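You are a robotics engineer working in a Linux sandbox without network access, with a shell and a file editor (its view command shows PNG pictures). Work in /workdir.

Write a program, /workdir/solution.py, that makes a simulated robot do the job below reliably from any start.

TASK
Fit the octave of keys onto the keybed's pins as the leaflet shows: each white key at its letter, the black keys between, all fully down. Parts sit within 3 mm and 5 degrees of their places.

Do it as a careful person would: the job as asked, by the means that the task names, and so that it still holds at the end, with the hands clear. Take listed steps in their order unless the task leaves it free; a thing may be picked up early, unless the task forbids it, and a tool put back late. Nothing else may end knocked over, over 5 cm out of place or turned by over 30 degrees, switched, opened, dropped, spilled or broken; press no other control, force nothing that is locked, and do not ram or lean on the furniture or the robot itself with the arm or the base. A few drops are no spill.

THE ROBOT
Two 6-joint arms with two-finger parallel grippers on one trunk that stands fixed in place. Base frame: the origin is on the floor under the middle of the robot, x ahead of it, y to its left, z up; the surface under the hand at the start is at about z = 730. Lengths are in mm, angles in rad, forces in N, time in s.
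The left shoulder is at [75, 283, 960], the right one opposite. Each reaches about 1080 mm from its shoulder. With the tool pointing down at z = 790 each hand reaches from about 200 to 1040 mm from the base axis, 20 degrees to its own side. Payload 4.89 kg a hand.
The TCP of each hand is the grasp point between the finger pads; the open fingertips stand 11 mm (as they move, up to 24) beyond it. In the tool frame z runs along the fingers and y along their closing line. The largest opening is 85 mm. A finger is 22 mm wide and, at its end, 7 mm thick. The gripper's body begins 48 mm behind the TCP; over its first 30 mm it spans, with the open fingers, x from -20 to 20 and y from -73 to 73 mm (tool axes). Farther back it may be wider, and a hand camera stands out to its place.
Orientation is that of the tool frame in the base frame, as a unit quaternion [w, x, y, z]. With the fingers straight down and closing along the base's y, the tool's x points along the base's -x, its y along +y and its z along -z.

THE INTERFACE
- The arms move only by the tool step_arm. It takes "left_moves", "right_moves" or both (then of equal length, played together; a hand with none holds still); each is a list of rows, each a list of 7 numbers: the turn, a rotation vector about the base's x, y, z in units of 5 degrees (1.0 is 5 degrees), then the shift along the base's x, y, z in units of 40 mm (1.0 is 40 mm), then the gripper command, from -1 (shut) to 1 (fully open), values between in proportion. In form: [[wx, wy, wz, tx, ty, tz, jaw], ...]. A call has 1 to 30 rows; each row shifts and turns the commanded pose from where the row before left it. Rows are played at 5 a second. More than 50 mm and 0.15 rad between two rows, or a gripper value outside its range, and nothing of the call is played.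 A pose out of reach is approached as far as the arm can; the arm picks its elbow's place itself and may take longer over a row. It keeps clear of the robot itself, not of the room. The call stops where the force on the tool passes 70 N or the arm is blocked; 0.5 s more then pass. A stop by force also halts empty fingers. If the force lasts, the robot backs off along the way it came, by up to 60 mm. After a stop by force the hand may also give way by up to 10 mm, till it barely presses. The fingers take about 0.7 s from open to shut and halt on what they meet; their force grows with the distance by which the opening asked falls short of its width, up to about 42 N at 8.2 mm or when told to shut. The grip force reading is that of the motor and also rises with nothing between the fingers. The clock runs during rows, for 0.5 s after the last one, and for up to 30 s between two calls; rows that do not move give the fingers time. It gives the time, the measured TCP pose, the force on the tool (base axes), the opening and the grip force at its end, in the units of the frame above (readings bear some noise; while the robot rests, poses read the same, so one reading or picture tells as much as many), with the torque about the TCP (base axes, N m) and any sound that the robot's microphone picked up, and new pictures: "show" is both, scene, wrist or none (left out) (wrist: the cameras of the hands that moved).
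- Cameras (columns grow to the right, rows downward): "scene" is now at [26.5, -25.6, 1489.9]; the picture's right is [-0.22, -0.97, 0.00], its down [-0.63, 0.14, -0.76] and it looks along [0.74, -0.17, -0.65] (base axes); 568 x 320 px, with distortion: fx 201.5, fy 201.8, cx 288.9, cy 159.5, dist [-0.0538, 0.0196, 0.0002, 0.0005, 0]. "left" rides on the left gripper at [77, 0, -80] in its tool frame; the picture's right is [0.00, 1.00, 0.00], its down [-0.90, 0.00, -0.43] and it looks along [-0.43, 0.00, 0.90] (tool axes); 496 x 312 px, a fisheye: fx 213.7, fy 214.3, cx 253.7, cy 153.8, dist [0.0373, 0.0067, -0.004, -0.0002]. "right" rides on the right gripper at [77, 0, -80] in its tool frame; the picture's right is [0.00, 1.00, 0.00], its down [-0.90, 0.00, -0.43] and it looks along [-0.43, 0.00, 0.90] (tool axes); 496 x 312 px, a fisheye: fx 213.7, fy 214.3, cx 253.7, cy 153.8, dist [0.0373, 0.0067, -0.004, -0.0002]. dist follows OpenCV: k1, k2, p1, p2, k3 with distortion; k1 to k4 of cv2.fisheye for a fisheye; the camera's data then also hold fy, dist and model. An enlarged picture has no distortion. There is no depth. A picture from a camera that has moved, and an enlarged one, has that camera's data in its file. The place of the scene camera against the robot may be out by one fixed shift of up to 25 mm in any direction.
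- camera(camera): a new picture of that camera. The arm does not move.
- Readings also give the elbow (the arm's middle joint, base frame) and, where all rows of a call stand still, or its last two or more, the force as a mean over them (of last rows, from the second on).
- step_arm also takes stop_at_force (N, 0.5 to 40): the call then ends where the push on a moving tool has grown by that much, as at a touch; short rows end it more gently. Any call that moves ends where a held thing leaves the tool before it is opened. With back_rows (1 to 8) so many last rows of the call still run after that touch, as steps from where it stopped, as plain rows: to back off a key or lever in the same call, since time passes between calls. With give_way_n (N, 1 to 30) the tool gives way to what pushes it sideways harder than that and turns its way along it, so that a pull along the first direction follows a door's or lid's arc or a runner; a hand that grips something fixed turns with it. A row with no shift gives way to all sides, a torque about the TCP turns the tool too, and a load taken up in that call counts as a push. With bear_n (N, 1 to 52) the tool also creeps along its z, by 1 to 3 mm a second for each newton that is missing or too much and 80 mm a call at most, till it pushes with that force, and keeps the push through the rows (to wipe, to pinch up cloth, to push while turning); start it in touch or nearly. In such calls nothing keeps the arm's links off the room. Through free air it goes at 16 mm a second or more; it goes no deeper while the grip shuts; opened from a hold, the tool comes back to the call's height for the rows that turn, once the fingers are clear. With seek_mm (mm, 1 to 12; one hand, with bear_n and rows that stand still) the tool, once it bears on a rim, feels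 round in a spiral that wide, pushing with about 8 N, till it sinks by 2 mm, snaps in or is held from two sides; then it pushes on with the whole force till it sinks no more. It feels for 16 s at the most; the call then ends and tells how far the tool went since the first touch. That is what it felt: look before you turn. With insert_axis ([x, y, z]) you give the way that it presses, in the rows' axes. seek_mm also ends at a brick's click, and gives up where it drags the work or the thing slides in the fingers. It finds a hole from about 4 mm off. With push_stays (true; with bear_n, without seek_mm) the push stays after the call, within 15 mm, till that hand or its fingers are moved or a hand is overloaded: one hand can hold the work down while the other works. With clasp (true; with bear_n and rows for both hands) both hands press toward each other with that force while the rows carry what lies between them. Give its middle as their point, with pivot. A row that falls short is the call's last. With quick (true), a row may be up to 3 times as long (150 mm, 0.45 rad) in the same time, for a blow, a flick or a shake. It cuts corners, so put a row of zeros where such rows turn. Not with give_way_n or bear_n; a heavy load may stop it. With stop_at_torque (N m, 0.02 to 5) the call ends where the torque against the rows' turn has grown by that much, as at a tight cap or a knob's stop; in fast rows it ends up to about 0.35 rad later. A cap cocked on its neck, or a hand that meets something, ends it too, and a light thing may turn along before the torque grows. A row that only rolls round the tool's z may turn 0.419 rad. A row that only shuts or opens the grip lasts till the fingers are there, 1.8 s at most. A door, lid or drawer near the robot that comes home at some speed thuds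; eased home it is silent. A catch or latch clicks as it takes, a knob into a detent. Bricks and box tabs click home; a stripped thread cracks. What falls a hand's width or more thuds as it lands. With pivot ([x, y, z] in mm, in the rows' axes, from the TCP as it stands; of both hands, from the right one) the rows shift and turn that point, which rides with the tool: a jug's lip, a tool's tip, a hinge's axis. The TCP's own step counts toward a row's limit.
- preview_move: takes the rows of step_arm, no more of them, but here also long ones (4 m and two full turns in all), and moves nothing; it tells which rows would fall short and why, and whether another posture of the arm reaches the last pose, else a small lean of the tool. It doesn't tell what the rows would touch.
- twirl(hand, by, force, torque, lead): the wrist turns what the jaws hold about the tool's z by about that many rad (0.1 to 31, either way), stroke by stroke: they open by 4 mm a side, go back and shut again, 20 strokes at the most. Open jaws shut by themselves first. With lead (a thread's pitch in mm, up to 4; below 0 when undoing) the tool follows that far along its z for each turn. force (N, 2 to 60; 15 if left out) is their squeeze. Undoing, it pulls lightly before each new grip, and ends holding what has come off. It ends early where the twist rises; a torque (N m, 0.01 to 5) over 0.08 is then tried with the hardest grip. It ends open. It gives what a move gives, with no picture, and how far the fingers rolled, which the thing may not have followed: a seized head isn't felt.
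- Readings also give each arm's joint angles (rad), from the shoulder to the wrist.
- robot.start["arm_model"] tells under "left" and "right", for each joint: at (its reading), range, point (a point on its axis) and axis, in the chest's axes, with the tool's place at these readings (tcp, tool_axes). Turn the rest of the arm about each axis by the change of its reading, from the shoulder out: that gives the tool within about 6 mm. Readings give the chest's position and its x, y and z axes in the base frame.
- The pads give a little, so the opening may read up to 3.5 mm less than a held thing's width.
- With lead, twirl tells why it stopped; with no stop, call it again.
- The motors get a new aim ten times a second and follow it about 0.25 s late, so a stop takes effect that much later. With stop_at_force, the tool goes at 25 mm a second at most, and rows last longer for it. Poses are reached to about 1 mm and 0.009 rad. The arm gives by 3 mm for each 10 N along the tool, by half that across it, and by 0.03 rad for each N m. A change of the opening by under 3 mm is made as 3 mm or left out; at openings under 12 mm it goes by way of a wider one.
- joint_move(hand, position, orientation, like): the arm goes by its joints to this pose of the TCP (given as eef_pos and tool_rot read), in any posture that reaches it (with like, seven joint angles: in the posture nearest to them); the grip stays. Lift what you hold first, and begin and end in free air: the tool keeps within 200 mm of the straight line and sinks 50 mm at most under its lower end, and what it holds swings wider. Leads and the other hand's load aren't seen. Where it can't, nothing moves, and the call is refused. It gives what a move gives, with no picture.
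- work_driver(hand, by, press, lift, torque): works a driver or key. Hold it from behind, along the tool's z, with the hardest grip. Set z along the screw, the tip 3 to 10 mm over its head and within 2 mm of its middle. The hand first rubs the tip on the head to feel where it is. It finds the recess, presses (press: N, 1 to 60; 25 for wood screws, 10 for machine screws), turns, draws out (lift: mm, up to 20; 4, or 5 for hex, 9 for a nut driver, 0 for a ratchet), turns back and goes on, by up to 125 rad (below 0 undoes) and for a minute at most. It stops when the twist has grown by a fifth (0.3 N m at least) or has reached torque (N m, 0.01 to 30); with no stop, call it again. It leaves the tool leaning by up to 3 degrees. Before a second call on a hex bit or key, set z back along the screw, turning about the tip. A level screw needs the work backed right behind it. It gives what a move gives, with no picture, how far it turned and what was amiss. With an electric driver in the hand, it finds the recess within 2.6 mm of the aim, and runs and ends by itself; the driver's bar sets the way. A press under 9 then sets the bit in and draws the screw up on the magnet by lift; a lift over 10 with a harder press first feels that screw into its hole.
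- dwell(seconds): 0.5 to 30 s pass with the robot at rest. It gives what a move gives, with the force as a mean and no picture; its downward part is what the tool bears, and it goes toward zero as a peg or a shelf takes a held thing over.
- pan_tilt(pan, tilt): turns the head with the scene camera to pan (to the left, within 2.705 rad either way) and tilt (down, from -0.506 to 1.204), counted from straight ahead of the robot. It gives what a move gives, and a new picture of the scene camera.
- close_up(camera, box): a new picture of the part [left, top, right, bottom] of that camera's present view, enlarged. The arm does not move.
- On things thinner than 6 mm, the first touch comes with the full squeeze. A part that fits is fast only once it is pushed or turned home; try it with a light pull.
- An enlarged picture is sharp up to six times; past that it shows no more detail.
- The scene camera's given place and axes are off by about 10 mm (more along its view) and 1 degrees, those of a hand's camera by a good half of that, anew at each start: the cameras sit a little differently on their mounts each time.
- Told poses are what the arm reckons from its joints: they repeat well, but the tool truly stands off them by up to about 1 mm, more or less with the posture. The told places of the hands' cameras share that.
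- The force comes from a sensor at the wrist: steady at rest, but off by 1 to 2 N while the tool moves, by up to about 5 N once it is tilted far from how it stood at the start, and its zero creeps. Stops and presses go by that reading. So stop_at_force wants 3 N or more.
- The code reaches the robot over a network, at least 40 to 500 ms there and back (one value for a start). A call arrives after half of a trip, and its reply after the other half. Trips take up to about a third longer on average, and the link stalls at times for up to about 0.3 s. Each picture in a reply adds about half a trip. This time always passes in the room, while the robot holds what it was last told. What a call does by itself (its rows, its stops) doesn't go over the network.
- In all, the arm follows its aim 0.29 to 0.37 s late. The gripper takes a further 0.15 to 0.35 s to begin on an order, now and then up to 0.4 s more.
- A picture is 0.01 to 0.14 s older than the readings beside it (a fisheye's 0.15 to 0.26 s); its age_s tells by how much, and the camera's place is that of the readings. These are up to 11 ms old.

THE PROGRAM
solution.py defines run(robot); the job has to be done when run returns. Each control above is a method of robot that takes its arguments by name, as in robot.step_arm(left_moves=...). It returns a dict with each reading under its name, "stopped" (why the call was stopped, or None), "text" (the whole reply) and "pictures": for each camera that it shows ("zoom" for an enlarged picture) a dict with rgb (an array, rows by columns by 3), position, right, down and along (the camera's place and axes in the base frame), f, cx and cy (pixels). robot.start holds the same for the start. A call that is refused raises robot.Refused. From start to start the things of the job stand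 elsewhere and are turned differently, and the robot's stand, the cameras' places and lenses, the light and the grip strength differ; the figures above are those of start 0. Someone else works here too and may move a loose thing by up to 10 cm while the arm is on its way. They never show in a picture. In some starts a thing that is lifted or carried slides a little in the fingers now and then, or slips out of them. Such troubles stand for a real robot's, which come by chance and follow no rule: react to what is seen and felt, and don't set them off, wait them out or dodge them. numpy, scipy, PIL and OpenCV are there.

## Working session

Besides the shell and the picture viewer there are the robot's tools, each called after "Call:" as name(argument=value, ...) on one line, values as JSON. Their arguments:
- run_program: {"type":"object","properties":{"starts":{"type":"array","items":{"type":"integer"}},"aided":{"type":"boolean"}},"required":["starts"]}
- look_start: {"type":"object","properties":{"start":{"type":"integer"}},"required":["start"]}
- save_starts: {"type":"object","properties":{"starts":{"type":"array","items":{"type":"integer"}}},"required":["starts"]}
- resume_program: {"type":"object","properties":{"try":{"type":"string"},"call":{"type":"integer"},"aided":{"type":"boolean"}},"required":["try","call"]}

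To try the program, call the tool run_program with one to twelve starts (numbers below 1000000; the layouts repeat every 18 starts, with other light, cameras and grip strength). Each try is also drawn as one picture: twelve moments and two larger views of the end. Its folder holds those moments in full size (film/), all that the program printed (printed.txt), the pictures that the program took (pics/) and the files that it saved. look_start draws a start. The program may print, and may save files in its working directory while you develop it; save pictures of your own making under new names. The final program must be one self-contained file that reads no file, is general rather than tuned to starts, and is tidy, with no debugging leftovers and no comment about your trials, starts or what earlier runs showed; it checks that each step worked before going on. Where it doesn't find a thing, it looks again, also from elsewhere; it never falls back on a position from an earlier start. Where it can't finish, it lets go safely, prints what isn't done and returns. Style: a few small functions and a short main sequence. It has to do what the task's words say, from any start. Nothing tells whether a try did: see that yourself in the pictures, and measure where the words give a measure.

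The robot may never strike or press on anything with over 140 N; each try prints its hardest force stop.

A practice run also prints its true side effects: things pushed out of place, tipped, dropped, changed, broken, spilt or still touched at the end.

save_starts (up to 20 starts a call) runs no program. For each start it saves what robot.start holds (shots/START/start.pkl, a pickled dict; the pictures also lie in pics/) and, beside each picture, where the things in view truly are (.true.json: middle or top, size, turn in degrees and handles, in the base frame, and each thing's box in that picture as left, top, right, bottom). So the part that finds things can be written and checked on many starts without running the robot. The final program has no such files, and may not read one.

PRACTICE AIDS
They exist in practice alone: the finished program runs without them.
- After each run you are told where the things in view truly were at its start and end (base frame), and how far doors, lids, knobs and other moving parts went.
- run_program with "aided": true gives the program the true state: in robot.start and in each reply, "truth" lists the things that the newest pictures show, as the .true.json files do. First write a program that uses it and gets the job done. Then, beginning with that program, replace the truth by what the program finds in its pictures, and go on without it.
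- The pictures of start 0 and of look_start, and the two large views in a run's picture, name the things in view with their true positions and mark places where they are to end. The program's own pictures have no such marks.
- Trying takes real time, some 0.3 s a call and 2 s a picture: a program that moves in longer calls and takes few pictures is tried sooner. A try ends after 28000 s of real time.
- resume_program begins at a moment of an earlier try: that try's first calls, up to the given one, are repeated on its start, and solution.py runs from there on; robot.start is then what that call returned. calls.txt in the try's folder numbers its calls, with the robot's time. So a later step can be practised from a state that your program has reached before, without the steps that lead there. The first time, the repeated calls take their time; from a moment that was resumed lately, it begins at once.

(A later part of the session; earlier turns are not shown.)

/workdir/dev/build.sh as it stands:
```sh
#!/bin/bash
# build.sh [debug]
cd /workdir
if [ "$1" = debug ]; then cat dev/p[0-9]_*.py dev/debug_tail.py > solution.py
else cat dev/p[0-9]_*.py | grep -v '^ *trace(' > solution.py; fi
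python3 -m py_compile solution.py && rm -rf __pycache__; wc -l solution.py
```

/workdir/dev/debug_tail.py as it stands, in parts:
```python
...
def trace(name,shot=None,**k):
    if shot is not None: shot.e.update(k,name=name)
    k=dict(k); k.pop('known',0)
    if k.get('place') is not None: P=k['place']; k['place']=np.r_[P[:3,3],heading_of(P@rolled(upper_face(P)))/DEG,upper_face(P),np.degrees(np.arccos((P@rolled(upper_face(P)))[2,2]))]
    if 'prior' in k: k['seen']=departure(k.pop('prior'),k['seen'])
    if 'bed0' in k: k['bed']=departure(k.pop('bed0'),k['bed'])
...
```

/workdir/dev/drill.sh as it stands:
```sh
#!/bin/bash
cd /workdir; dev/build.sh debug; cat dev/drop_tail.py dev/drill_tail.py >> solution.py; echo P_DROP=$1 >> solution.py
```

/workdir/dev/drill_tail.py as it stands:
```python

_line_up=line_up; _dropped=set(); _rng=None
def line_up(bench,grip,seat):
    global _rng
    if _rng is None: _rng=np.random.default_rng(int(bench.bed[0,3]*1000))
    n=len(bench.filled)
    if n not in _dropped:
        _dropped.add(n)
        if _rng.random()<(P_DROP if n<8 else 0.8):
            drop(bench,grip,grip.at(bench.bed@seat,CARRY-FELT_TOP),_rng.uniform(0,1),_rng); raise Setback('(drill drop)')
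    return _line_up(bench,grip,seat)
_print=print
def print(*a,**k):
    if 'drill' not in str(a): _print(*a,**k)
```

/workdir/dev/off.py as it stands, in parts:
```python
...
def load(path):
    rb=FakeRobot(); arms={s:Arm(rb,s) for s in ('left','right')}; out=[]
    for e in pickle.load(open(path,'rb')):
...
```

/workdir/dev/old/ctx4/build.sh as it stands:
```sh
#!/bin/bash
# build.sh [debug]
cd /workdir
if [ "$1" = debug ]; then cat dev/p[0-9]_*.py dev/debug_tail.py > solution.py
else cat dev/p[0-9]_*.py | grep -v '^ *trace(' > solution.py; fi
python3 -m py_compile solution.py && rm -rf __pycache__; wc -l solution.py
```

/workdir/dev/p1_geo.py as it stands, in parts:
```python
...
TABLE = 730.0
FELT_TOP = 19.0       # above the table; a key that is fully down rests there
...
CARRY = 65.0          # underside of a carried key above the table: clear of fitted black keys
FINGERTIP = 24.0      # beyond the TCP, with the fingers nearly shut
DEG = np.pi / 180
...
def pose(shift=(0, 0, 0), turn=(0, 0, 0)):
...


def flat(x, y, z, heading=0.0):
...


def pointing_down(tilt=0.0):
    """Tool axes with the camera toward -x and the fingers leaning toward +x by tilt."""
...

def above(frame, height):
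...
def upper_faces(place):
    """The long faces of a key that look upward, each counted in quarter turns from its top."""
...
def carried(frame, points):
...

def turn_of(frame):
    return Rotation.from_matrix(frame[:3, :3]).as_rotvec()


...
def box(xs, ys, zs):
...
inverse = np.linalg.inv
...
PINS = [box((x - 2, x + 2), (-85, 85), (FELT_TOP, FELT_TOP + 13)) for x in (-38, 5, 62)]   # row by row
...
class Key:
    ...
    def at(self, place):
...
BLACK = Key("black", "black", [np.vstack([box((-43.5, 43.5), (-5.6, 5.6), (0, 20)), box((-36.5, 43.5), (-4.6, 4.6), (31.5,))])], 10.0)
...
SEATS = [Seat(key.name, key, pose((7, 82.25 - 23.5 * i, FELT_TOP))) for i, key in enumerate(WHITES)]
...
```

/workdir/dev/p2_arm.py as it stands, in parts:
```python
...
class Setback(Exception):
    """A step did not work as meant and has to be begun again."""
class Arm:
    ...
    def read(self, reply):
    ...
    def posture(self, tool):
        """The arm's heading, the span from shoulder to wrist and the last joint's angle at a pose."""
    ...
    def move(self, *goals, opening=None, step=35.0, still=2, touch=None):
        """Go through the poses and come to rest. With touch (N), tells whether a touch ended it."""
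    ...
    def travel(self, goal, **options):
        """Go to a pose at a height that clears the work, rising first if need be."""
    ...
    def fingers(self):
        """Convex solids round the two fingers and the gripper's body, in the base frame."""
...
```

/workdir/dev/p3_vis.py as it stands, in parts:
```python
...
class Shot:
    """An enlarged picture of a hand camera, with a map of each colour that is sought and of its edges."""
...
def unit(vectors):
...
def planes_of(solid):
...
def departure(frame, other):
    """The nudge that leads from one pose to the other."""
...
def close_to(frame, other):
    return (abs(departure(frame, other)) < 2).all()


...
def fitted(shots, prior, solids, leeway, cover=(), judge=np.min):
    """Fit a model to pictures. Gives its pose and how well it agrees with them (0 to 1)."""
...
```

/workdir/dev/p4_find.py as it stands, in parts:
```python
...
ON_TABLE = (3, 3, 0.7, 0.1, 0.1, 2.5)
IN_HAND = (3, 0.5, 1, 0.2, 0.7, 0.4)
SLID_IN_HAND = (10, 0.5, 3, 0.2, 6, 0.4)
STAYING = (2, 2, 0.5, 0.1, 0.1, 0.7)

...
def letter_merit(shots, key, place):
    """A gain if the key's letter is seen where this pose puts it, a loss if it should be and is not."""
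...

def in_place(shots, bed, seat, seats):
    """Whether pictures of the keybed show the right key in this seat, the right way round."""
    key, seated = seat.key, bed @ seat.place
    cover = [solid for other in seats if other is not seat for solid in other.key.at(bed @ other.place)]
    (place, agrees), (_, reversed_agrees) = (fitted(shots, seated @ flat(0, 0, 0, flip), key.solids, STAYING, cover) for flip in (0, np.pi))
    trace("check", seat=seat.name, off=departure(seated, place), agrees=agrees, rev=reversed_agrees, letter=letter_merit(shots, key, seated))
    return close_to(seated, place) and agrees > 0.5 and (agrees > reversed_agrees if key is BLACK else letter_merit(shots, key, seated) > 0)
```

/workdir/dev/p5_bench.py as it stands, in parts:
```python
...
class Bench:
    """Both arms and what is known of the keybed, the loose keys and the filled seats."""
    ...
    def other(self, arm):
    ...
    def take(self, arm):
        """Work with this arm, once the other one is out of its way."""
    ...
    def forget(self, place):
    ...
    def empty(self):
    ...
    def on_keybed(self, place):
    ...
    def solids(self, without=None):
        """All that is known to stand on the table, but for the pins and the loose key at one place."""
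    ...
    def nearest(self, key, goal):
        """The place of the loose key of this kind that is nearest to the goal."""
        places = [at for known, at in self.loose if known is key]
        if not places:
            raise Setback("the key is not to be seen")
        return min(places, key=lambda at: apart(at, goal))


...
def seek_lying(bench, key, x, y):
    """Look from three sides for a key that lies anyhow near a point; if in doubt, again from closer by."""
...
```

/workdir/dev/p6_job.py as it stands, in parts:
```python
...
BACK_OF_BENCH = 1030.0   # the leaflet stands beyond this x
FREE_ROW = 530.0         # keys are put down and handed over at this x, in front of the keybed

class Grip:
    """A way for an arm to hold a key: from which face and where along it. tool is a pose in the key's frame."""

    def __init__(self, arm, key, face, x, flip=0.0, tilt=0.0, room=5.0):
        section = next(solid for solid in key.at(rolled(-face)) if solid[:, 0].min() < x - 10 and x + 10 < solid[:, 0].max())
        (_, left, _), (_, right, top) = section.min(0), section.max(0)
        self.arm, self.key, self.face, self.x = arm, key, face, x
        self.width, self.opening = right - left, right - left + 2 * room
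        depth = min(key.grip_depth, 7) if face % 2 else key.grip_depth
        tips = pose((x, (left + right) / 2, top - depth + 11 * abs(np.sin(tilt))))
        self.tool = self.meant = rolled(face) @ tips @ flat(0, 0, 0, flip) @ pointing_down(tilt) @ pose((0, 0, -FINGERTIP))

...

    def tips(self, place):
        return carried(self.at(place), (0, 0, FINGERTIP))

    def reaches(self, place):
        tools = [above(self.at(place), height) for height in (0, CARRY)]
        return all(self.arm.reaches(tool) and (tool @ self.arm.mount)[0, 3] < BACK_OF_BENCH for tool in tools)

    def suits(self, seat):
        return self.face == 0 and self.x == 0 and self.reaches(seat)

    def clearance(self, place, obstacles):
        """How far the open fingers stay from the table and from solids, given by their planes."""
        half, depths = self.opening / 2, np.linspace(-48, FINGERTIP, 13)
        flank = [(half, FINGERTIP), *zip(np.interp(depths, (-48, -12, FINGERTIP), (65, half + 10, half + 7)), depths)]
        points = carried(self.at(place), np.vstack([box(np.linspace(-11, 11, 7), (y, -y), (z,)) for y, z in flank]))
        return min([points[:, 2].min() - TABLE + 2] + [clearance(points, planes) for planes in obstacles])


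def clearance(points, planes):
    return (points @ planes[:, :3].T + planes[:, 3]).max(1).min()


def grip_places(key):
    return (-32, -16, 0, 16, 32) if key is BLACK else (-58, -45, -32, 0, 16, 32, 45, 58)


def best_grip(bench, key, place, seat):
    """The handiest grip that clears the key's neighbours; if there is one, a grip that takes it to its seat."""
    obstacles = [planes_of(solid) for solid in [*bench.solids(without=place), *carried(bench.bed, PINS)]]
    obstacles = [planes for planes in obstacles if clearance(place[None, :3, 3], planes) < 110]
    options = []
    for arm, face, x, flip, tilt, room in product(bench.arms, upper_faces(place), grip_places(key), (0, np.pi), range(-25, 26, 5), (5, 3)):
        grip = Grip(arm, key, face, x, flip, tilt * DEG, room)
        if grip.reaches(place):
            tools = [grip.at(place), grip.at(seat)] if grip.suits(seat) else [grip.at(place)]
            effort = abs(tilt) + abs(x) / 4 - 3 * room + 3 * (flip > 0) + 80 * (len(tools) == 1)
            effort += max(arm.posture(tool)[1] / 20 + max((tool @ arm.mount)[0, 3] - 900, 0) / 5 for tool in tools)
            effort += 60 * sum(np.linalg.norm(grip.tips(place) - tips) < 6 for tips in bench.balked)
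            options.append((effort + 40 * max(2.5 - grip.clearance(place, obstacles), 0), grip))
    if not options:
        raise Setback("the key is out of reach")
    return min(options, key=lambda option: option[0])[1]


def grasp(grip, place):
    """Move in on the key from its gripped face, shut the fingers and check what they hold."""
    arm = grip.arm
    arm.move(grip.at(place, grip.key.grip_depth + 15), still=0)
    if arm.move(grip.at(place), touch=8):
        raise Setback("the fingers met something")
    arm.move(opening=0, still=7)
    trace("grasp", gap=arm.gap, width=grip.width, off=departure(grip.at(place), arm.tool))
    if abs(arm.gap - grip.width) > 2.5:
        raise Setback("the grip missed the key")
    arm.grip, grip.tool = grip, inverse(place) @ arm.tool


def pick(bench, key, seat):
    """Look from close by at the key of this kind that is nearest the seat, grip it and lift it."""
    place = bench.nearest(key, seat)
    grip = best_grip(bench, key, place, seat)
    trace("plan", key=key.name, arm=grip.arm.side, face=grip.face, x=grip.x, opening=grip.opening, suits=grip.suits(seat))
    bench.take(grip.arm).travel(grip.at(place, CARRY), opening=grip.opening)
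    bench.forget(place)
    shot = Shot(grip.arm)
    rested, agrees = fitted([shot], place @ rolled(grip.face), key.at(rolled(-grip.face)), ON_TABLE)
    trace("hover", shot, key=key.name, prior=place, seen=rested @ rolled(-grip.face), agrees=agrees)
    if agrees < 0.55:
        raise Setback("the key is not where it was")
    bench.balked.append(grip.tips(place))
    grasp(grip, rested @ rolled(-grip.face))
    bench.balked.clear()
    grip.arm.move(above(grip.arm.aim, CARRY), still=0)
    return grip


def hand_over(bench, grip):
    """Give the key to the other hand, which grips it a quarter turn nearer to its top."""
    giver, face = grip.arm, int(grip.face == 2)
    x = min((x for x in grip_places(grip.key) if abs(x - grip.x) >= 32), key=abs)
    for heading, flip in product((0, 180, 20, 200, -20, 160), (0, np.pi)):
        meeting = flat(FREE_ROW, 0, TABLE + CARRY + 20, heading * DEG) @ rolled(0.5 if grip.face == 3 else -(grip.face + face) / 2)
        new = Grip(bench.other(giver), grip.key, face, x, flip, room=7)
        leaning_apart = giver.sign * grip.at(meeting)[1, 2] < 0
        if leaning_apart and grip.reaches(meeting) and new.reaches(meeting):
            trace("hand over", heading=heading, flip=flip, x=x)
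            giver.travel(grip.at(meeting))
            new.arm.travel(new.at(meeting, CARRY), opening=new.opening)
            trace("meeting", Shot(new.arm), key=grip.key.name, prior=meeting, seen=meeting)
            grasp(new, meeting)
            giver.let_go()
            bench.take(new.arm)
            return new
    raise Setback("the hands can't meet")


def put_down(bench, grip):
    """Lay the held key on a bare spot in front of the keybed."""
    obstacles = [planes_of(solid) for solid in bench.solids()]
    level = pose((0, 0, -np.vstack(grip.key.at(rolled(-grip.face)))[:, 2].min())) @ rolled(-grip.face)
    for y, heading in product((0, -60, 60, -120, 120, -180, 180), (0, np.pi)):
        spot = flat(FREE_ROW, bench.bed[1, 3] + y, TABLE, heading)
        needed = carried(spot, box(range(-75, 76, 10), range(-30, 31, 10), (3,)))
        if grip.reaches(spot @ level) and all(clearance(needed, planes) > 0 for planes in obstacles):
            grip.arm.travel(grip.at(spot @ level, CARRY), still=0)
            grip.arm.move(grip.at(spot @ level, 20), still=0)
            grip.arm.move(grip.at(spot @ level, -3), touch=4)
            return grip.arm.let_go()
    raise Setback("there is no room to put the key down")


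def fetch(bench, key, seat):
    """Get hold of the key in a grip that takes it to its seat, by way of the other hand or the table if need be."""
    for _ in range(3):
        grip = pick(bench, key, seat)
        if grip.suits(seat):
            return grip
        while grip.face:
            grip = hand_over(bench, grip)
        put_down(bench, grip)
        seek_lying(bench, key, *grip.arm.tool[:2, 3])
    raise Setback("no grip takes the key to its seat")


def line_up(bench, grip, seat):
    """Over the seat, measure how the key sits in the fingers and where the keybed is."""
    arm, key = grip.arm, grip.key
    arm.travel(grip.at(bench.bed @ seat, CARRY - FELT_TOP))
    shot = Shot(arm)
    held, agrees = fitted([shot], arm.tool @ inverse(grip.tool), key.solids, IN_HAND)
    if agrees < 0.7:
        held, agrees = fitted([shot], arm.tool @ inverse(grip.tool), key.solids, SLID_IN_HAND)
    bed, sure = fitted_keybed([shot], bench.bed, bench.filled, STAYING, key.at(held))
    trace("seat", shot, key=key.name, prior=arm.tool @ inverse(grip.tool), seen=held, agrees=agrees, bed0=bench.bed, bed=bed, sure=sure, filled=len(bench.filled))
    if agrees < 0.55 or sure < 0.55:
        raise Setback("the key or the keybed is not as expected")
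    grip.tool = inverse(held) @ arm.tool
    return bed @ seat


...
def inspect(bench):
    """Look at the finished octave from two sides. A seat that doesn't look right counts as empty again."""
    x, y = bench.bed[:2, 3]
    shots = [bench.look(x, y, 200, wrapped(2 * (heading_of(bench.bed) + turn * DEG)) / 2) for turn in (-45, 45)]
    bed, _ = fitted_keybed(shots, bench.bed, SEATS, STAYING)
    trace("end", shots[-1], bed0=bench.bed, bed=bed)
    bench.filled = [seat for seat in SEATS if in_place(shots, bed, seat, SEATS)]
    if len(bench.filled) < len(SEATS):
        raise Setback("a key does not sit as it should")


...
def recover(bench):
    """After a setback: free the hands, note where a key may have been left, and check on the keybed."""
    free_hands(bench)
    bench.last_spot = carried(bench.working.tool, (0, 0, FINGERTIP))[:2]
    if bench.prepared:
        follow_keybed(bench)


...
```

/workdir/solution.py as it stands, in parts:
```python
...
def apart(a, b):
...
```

```bash
cd /workdir; python3 - <<'E'
def sub(f,a,b):
    s=open(f).read(); assert s.count(a)==1,(f,a,s.count(a)); open(f,'w').write(s.replace(a,b))
f='dev/p3_vis.py'
sub(f,"(abs(departure(frame, other)) < 2).all()","(abs(departure(frame, other)) < 2.5).all()")
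f='dev/p4_find.py'
sub(f,'''IN_HAND = (3, 0.5, 1, 0.2, 0.7, 0.4)
SLID_IN_HAND = (10, 0.5, 3, 0.2, 6, 0.4)
''','''ON_PINS = (1, 1, 2.5, 0.5, 1.5, 0.7)
IN_HAND = [(0.7, 0.5, 0.7, 0.2, 0.4, 0.4), (3, 0.5, 1, 0.2, 0.7, 0.4), (10, 0.5, 3, 0.2, 6, 0.4)]   # as gripped, slid a little, slid far
''')
s=open(f).read(); i=s.index('def in_place')
open(f,'w').write(s[:i]+'''def held_key_in(shot, key, expected):
    """Fit the key in the fingers. It is taken to have slid only if that suits the picture better."""
    fits = [fitted([shot], expected, key.solids, leeway) for leeway in IN_HAND]
    return fits[np.argmax([agrees - 0.04 * order for order, (_, agrees) in enumerate(fits)])]


def in_place(shots, bed, seat):
    """Whether pictures of the finished octave show the right key in this seat, the right way round."""
    key, seated = seat.key, bed @ seat.place
    cover = [solid for other in SEATS if other is not seat for solid in other.key.at(bed @ other.place)]
    (place, agrees), (_, turned) = (fitted(shots, seated @ flat(0, 0, 0, flip), key.solids, ON_PINS, cover, np.mean) for flip in (0, np.pi))
    trace("check", seat=seat.name, off=departure(seated, place), agrees=agrees, rev=turned, letter=letter_merit(shots, key, seated))
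    right_way = agrees > turned - 0.04 if key is BLACK else letter_merit(shots, key, seated) > 0
    return close_to(seated, place) and agrees > 0.7 and right_way
''')
f='dev/p6_job.py'
s=open(f).read(); i=s.index('    def tips(self, place):'); j=s.index('def grasp(')
s=s[:i]+'''    def reaches(self, place):
        return workable(self.arm, self.at(place))

    def suits(self, seat):
        return self.face == 0 and self.x == 0 and self.reaches(seat)


def workable(arm, tool):
    """Whether the arm can come down to a pose, with its camera short of the leaflet."""
    return all(arm.reaches(stage) and (stage @ arm.mount)[0, 3] < BACK_OF_BENCH for stage in (tool, above(tool, CARRY)))


def strain(arm, tool):
    """What it costs to work at a pose with a stretched arm or near the leaflet."""
    return arm.posture(tool)[1] / 20 + max((tool @ arm.mount)[0, 3] - 900, 0) / 5


def obstacles_near(bench, place):
    """The planes of the solids round the loose key at a place."""
    obstacles = [planes_of(solid) for solid in [*bench.solids(without=place), *carried(bench.bed, PINS)]]
    return [planes for planes in obstacles if clearance(place[None, :3, 3], [planes]) < 130]


def clearance(points, obstacles):
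    """How far points stay from the table and from solids, given by their planes."""
    return min([points[:, 2].min() - TABLE + 2] + [(points @ planes[:, :3].T + planes[:, 3]).max(1).min() for planes in obstacles])


def finger_points(tool, opening):
    half, depths = opening / 2, np.linspace(-48, FINGERTIP, 13)
    flank = [(half, FINGERTIP), *zip(np.interp(depths, (-48, -12, FINGERTIP), (65, half + 10, half + 7)), depths)]
    return carried(tool, np.vstack([box(np.linspace(-11, 11, 7), (y, -y), (z,)) for y, z in flank]))


def hindrance(bench, tool, room):
    """What it costs to bring the fingers where they have little room, or where they have failed before."""
    return 40 * max(ENOUGH_ROOM - room, 0) + 60 * sum(np.linalg.norm(fingertips(tool) - tips) < 6 for tips in bench.balked)


def grip_places(key):
    return (-32, -16, 0, 16, 32) if key is BLACK else (-58, -45, -32, 0, 16, 32, 45, 58)


def best_grip(bench, key, place, seat):
    """The handiest grip on a key, if possible one that takes it to its seat, and the room that it leaves the fingers."""
    obstacles, options = obstacles_near(bench, place), []
    for arm, face, x, flip, tilt, play in product(bench.arms, upper_faces(place), grip_places(key), (0, np.pi), range(-25, 26, 5), (5, 3)):
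        grip = Grip(arm, key, face, x, flip, tilt * DEG, play)
        if grip.reaches(place):
            tool = grip.at(place)
            room = clearance(finger_points(tool, grip.opening), obstacles)
            effort = max(strain(arm, tool), strain(arm, grip.at(seat))) if grip.suits(seat) else strain(arm, tool) + 80
            options.append((effort + hindrance(bench, tool, room) + abs(tilt) + abs(x) / 4 + flip - 3 * play, grip, room))
    if not options:
        raise Setback("the key is out of reach")
    return min(options, key=lambda option: option[0])[1:]


def shove(bench, key, place):
    """Push a hemmed-in key along its length with the shut fingers, so that one end comes free."""
    obstacles, options = obstacles_near(bench, place), []
    for arm, way, lift, flip in product(bench.arms, (1, -1), (-3, 1, 5), (0, np.pi)):
        spine = carried(place, key.spine())[::way]
        ahead = unit((spine[-1] - spine[0]) * (1, 1, 0))
        upright = flat(0, 0, FINGERTIP + lift, np.arctan2(ahead[1], ahead[0]) + flip) @ pointing_down()
        tools = [pose(spine[0] + travel * ahead) @ upright for travel in (-25, -3, 19)]
        if all(workable(arm, tool) for tool in tools):
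            room = min(clearance(finger_points(tool, 0), obstacles) for tool in tools)
            run_out = clearance(spine[-1] + np.arange(10, 45, 5)[:, None] * ahead, obstacles)
            options.append((strain(arm, tools[0]) + hindrance(bench, tools[0], room) + 10 * max(6 - run_out, 0) + 2 * lift, arm, tools))
    if options:
        _, arm, (start, _, end) = min(options, key=lambda option: option[0])
        bench.balked.append(fingertips(start))
        bench.forget(place)
        bench.take(arm).travel(above(start, CARRY), opening=0, still=5)
        blocked = arm.move(start, touch=5) or arm.move(end, touch=6)
        trace("shove", blocked=blocked, start=start[:3, 3], at=arm.tool[:3, 3])
        arm.move(above(start, CARRY), still=0)
        seek_lying(bench, key, *place[:2, 3])


'''+s[j:]
open(f,'w').write(s)
sub(f,"flip=0.0, tilt=0.0, room=5.0):","flip=0.0, tilt=0.0, play=5.0):")
sub(f,"right - left + 2 * room","right - left + 2 * play")
sub(f,"face, x, flip, room=7)","face, x, flip, play=7)")
sub(f,"FREE_ROW = 530.0 ","ENOUGH_ROOM = 2.5        # between the fingers and their surroundings\nFREE_ROW = 530.0 ")
sub(f,'''    grip = best_grip(bench, key, place, seat)
    trace("plan", key=key.name,''','''    grip, room = best_grip(bench, key, place, seat)
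    if room < (ENOUGH_ROOM if bench.balked else 0):
        shove(bench, key, place)
        place = bench.nearest(key, seat)
        grip, room = best_grip(bench, key, place, seat)
    trace("plan", key=key.name, room=room,''')
sub(f,"bench.balked.append(grip.tips(place))","bench.balked.append(fingertips(grip.at(place)))")
sub(f,"and all(clearance(needed, planes) > 0 for planes in obstacles):","and clearance(needed, obstacles) > 0:")
sub(f,'''def line_up(bench, grip, seat):
    """Over the seat, measure how the key sits in the fingers and where the keybed is."""
    arm, key = grip.arm, grip.key
    arm.travel(grip.at(bench.bed @ seat, CARRY - FELT_TOP))
    shot = Shot(arm)
    held, agrees = fitted([shot], arm.tool @ inverse(grip.tool), key.solids, IN_HAND)
    if agrees < 0.7:
        held, agrees = fitted([shot], arm.tool @ inverse(grip.tool), key.solids, SLID_IN_HAND)
''','''def line_up(bench, grip, seat, height):
    """At a height over the seat, measure how the key sits in the fingers and where the keybed is."""
    arm, key = grip.arm, grip.key
    arm.travel(grip.at(bench.bed @ seat, height))
    shot = Shot(arm)
    held, agrees = held_key_in(shot, key, arm.tool @ inverse(grip.tool))
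''')
sub(f,'''    for _ in range(3):
        seated = line_up(bench, grip, seat)
''','''    for higher in (0, 12, 24):   # each time against another background
        seated = line_up(bench, grip, seat, CARRY - FELT_TOP + higher)
''')
sub(f,'''    bench.filled = [seat for seat in SEATS if in_place(shots, bed, seat, SEATS)]
    if len(bench.filled) < len(SEATS):
''','''    bench.filled = [seat for seat in SEATS if in_place(shots, bed, seat)]
    for seat in bench.empty():
        seek_lying(bench, seat.key, *(bed @ seat.place)[:2, 3])
    if bench.empty():
''')
sub(f,"carried(bench.working.tool, (0, 0, FINGERTIP))[:2]","fingertips(bench.working.tool)[:2]")
f='dev/p1_geo.py'
sub(f,'''def turn_of(frame):''','''def fingertips(tool):
    return carried(tool, (0, 0, FINGERTIP))


def turn_of(frame):''')
f='dev/drill_tail.py'
sub(f,"def line_up(bench,grip,seat):","def line_up(bench,grip,seat,h):")
sub(f,"return _line_up(bench,grip,seat)","return _line_up(bench,grip,seat,h)")
E
grep -n "clearance(place\[None" dev/p6_job.py
```

```text
46:    return [planes for planes in obstacles if clearance(place[None, :3, 3], [planes]) < 130]
```

```bash
cd /workdir; python3 - <<'E'
def sub(f,a,b):
    s=open(f).read(); assert s.count(a)==1,(f,a,s.count(a)); open(f,'w').write(s.replace(a,b))
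sub('dev/p6_job.py',"if clearance(place[None, :3, 3], [planes]) < 130]","if (planes @ place[:, 3]).max() < 130]")
sub('dev/p5_bench.py','''        """The place of the loose key of this kind that is nearest to the goal."""''','''        """The place of the loose key of this kind that is nearest to the goal; one on the keybed comes first."""''')
sub('dev/p5_bench.py',"key=lambda at: apart(at, goal))","key=lambda at: (not self.on_keybed(at), apart(at, goal)))")
E
cat > dev/resume.py <<'E'
# resume.py RUN SHOT_INDEX nfilled : writes a harness with the state known at that shot
exec(open('/workdir/dev/off.py').read())
import os
L=pickle.load(open('/workdir/runs/%s/log.pkl'%sys.argv[1],'rb')); i=int(sys.argv[2]); n=int(sys.argv[3])
m={e['side']:e['mount'] for e in L[:i+1]}; bed=[e['bed0'] for e in L if e['name']=='seat'][0]
os.system('/workdir/dev/build.sh debug')
open('/workdir/solution.py','a').write('''
_binit=Bench.__init__
def _b(self,robot):
    _binit(self,robot); M=%r
    for a in self.arms: a.mount=np.array(M[a.side]); a.opening=min(a.gap,85)
    self.bed=np.array(%r); self.filled=SEATS[:%d]; self.prepared=True
    self.working=min(self.arms,key=lambda a:a.tool[2,3]); self.last_spot=fingertips(self.working.tool)[:2]
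Bench.__init__=_b
'''%({k:v.tolist() for k,v in m.items()},bed.tolist(),n))
E
export OMP_NUM_THREADS=1; python3 dev/resume.py 015_start13 89 11; awk '$0 ~ / 89[0-9]\.| 88[5-9]\./' runs/015_start13/calls.txt | cut -c1-140; head -3 runs/015_start13/calls.txt | cut -c1-200
```

```text
1161 solution.py
392 887.2 s step_arm
393 888.4 s step_arm
394 891.1 s step_arm
395 892.6 s step_arm
396 894.8 s step_arm
397 895.8 s step_arm
1 2.6 s step_arm
2 5.1 s step_arm
3 5.2 s close_up
```

Call:
resume_program(try="015_start13", call=397, aided=true)

```text
start 13: the program ran to its end; ended at 1247 s after 135 calls; force stops 0; side effects: none; picture: runs/016_start13/film.png
truly, at the start (base frame, mm): keybed middle [819.0, 77.0, 746.0], turned -87.0 degrees; low c piano key middle [750.0, -130.0, 740.0], turned -94.0 degrees; white d piano key middle [759.0, 330.0, 740.0], turned -84.0 degrees; white e piano key middle [775.0, 226.0, 740.0], turned -88.0 degrees; white f piano key middle [813.0, -258.0, 740.0], turned -100.0 degrees; white g piano key middle [871.0, 381.0, 740.0], turned -90.0 degrees; white a piano key middle [730.0, -186.0, 740.0], turned -86.0 degrees; white b piano key middle [742.0, -78.0, 740.0], turned -93.0 degrees; high c piano key middle [724.0, 282.0, 740.0], turned -89.0 degrees; black piano key middle [895.0, 320.0, 746.0], turned -92.0 degrees; black piano key middle [917.0, 279.0, 746.0], turned -90.0 degrees; black piano key middle [911.0, 249.0, 746.0], turned 86.0 degrees; black piano key middle [874.0, -89.0, 746.0], turned -93.0 degrees; black piano key middle [961.0, -162.0, 746.0], turned -88.0 degrees; envelope module middle [758.0, 475.0, 753.0], turned -89.0 degrees; green patchbay lead middle [532.0, -410.0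, 733.0]
truly, at the end (base frame, mm): keybed middle [819.0, 77.0, 746.0], turned -87.0 degrees; low c piano key middle [822.0, 160.0, 759.0], turned -87.0 degrees; white d piano key middle [823.0, 136.0, 759.0], turned -86.0 degrees; white e piano key middle [824.0, 113.0, 759.0], turned -87.0 degrees; white f piano key middle [826.0, 89.0, 759.0], turned -87.0 degrees; white g piano key middle [827.0, 66.0, 759.0], turned -86.0 degrees; white a piano key middle [829.0, 42.0, 759.0], turned -87.0 degrees; white b piano key middle [830.0, 19.0, 759.0], turned -87.0 degrees; high c piano key middle [831.0, -4.0, 759.0], turned -86.0 degrees; black piano key middle [850.0, 123.0, 765.0], turned -86.0 degrees; black piano key middle [854.0, 56.0, 765.0], turned -86.0 degrees; black piano key middle [849.0, 152.0, 765.0], turned -86.0 degrees; black piano key middle [852.0, 82.0, 765.0], turned -86.0 degrees; black piano key middle [855.0, 30.0, 765.0], turned -86.0 degrees; green patchbay lead middle [532.0, -410.0, 733.0]; red patchbay lead middle [524.0, -490.0, 733.0]
```

```bash
cd /workdir; cut -c1-170 runs/016_start13/trace.txt
```

```text
 910 lying#2 x=849.70 y=55.07 key=black n=3 merit=0.90 place=[856.1 50.7 767.7 2.8 1.0 35.7]
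1092 survey n=2
1105 shove blocked=False start=[791.5 59.5 798.6] at=[835.2 62.2 799.0]
1116 lying#34 x=856.11 y=50.69 key=black n=3 merit=0.85 place=[890.4 52.9 767.3 3.3 1.0 35.4]
1116 plan key=black room=4.78 arm=left face=0 x=32 opening=21.20 suits=False
1137 hover#35 key=black seen=[0.2 -0.0 -0.2 0.0 0.0 0.4] agrees=0.95
1143 grasp gap=10.80 width=11.20 off=[0.5 0.3 0.0 0.2 0.1 -0.1]
1163 lying#38 x=561.80 y=17.60 key=black n=3 merit=0.89 place=[530.4 17.0 730.6 0.8 0.0 0.8]
1163 plan key=black room=23.36 arm=left face=0 x=0 opening=21.20 suits=True
1184 hover#39 key=black seen=[-0.1 -0.0 -0.0 -0.0 0.0 0.0] agrees=0.97
1190 grasp gap=10.80 width=11.20 off=[-0.0 -0.1 -0.2 -0.1 0.2 -0.1]
1195 seat#40 key=black seen=[0.2 0.1 0.1 -0.0 0.2 0.4] agrees=0.98 bed=[0.2 0.5 0.5 0.1 -0.0 0.5] sure=0.98 filled=11
1199 down touched=False off=[0.1 -0.5 2.3 -0.2 -0.3 -0.1]
1206 press proud=-0.32
1207 plan key=black room=23.87 arm=left face=0 x=0 opening=21.20 suits=True
1211 hover#41 key=black seen=[-0.1 0.2 -0.3 -0.0 0.0 -0.1] agrees=0.97
1217 grasp gap=10.80 width=11.20 off=[-0.1 0.1 0.2 -0.1 0.1 0.1]
1222 seat#42 key=black seen=[-0.7 0.0 -1.7 0.0 1.4 -0.0] agrees=0.96 bed=[-0.3 0.3 0.6 0.1 -0.1 0.4] sure=0.96 filled=12
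1226 down touched=False off=[-0.4 -0.1 2.2 0.0 0.1 -0.0]
1233 press proud=-0.46
1241 end#44 bed=[0.3 0.7 0.5 0.1 -0.0 0.4]
1241 check seat=C off=[0.5 0.0 -0.1 0.1 -0.0 0.0] agrees=0.99 rev=0.77 letter=0.16
1241 check seat=D off=[0.4 0.0 -0.0 -0.2 -0.3 0.3] agrees=0.97 rev=0.74 letter=0.16
1241 check seat=E off=[0.1 0.4 0.1 -0.2 -0.2 0.1] agrees=1.00 rev=0.82 letter=0.14
1241 check seat=F off=[0.2 -0.1 -0.0 0.0 -0.1 -0.0] agrees=0.99 rev=0.78 letter=0.11
1241 check seat=G off=[-0.3 0.1 -0.0 0.0 -0.1 0.4] agrees=1.00 rev=0.76 letter=0.15
1241 check seat=A off=[0.3 -0.2 0.1 0.1 -0.1 -0.1] agrees=1.00 rev=0.73 letter=0.15
1241 check seat=B off=[-0.1 0.2 -0.2 0.0 0.0 0.1] agrees=0.98 rev=0.83 letter=0.15
1241 check seat=C (high) off=[-0.1 0.0 0.3 0.1 0.3 0.2] agrees=1.00 rev=0.99 letter=0.16
1241 check seat=C sharp off=[0.0 -0.1 0.1 0.0 -0.1 0.4] agrees=0.86 rev=0.72 letter=0.00
1241 check seat=D sharp off=[-0.6 -0.1 -0.1 -0.1 -0.2 0.1] agrees=0.93 rev=0.83 letter=0.00
1241 check seat=F sharp off=[-0.8 -0.1 -0.0 0.0 -0.1 0.6] agrees=0.93 rev=0.77 letter=0.00
1241 check seat=G sharp off=[-0.6 0.0 0.1 0.1 -0.2 0.1] agrees=0.94 rev=0.82 letter=0.00
1241 check seat=A sharp off=[-0.2 0.0 -0.1 0.0 -0.2 0.4] agrees=0.90 rev=0.83 letter=0.00
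```

```bash
cd /workdir; dev/build.sh debug
```

```text
1161 solution.py
```

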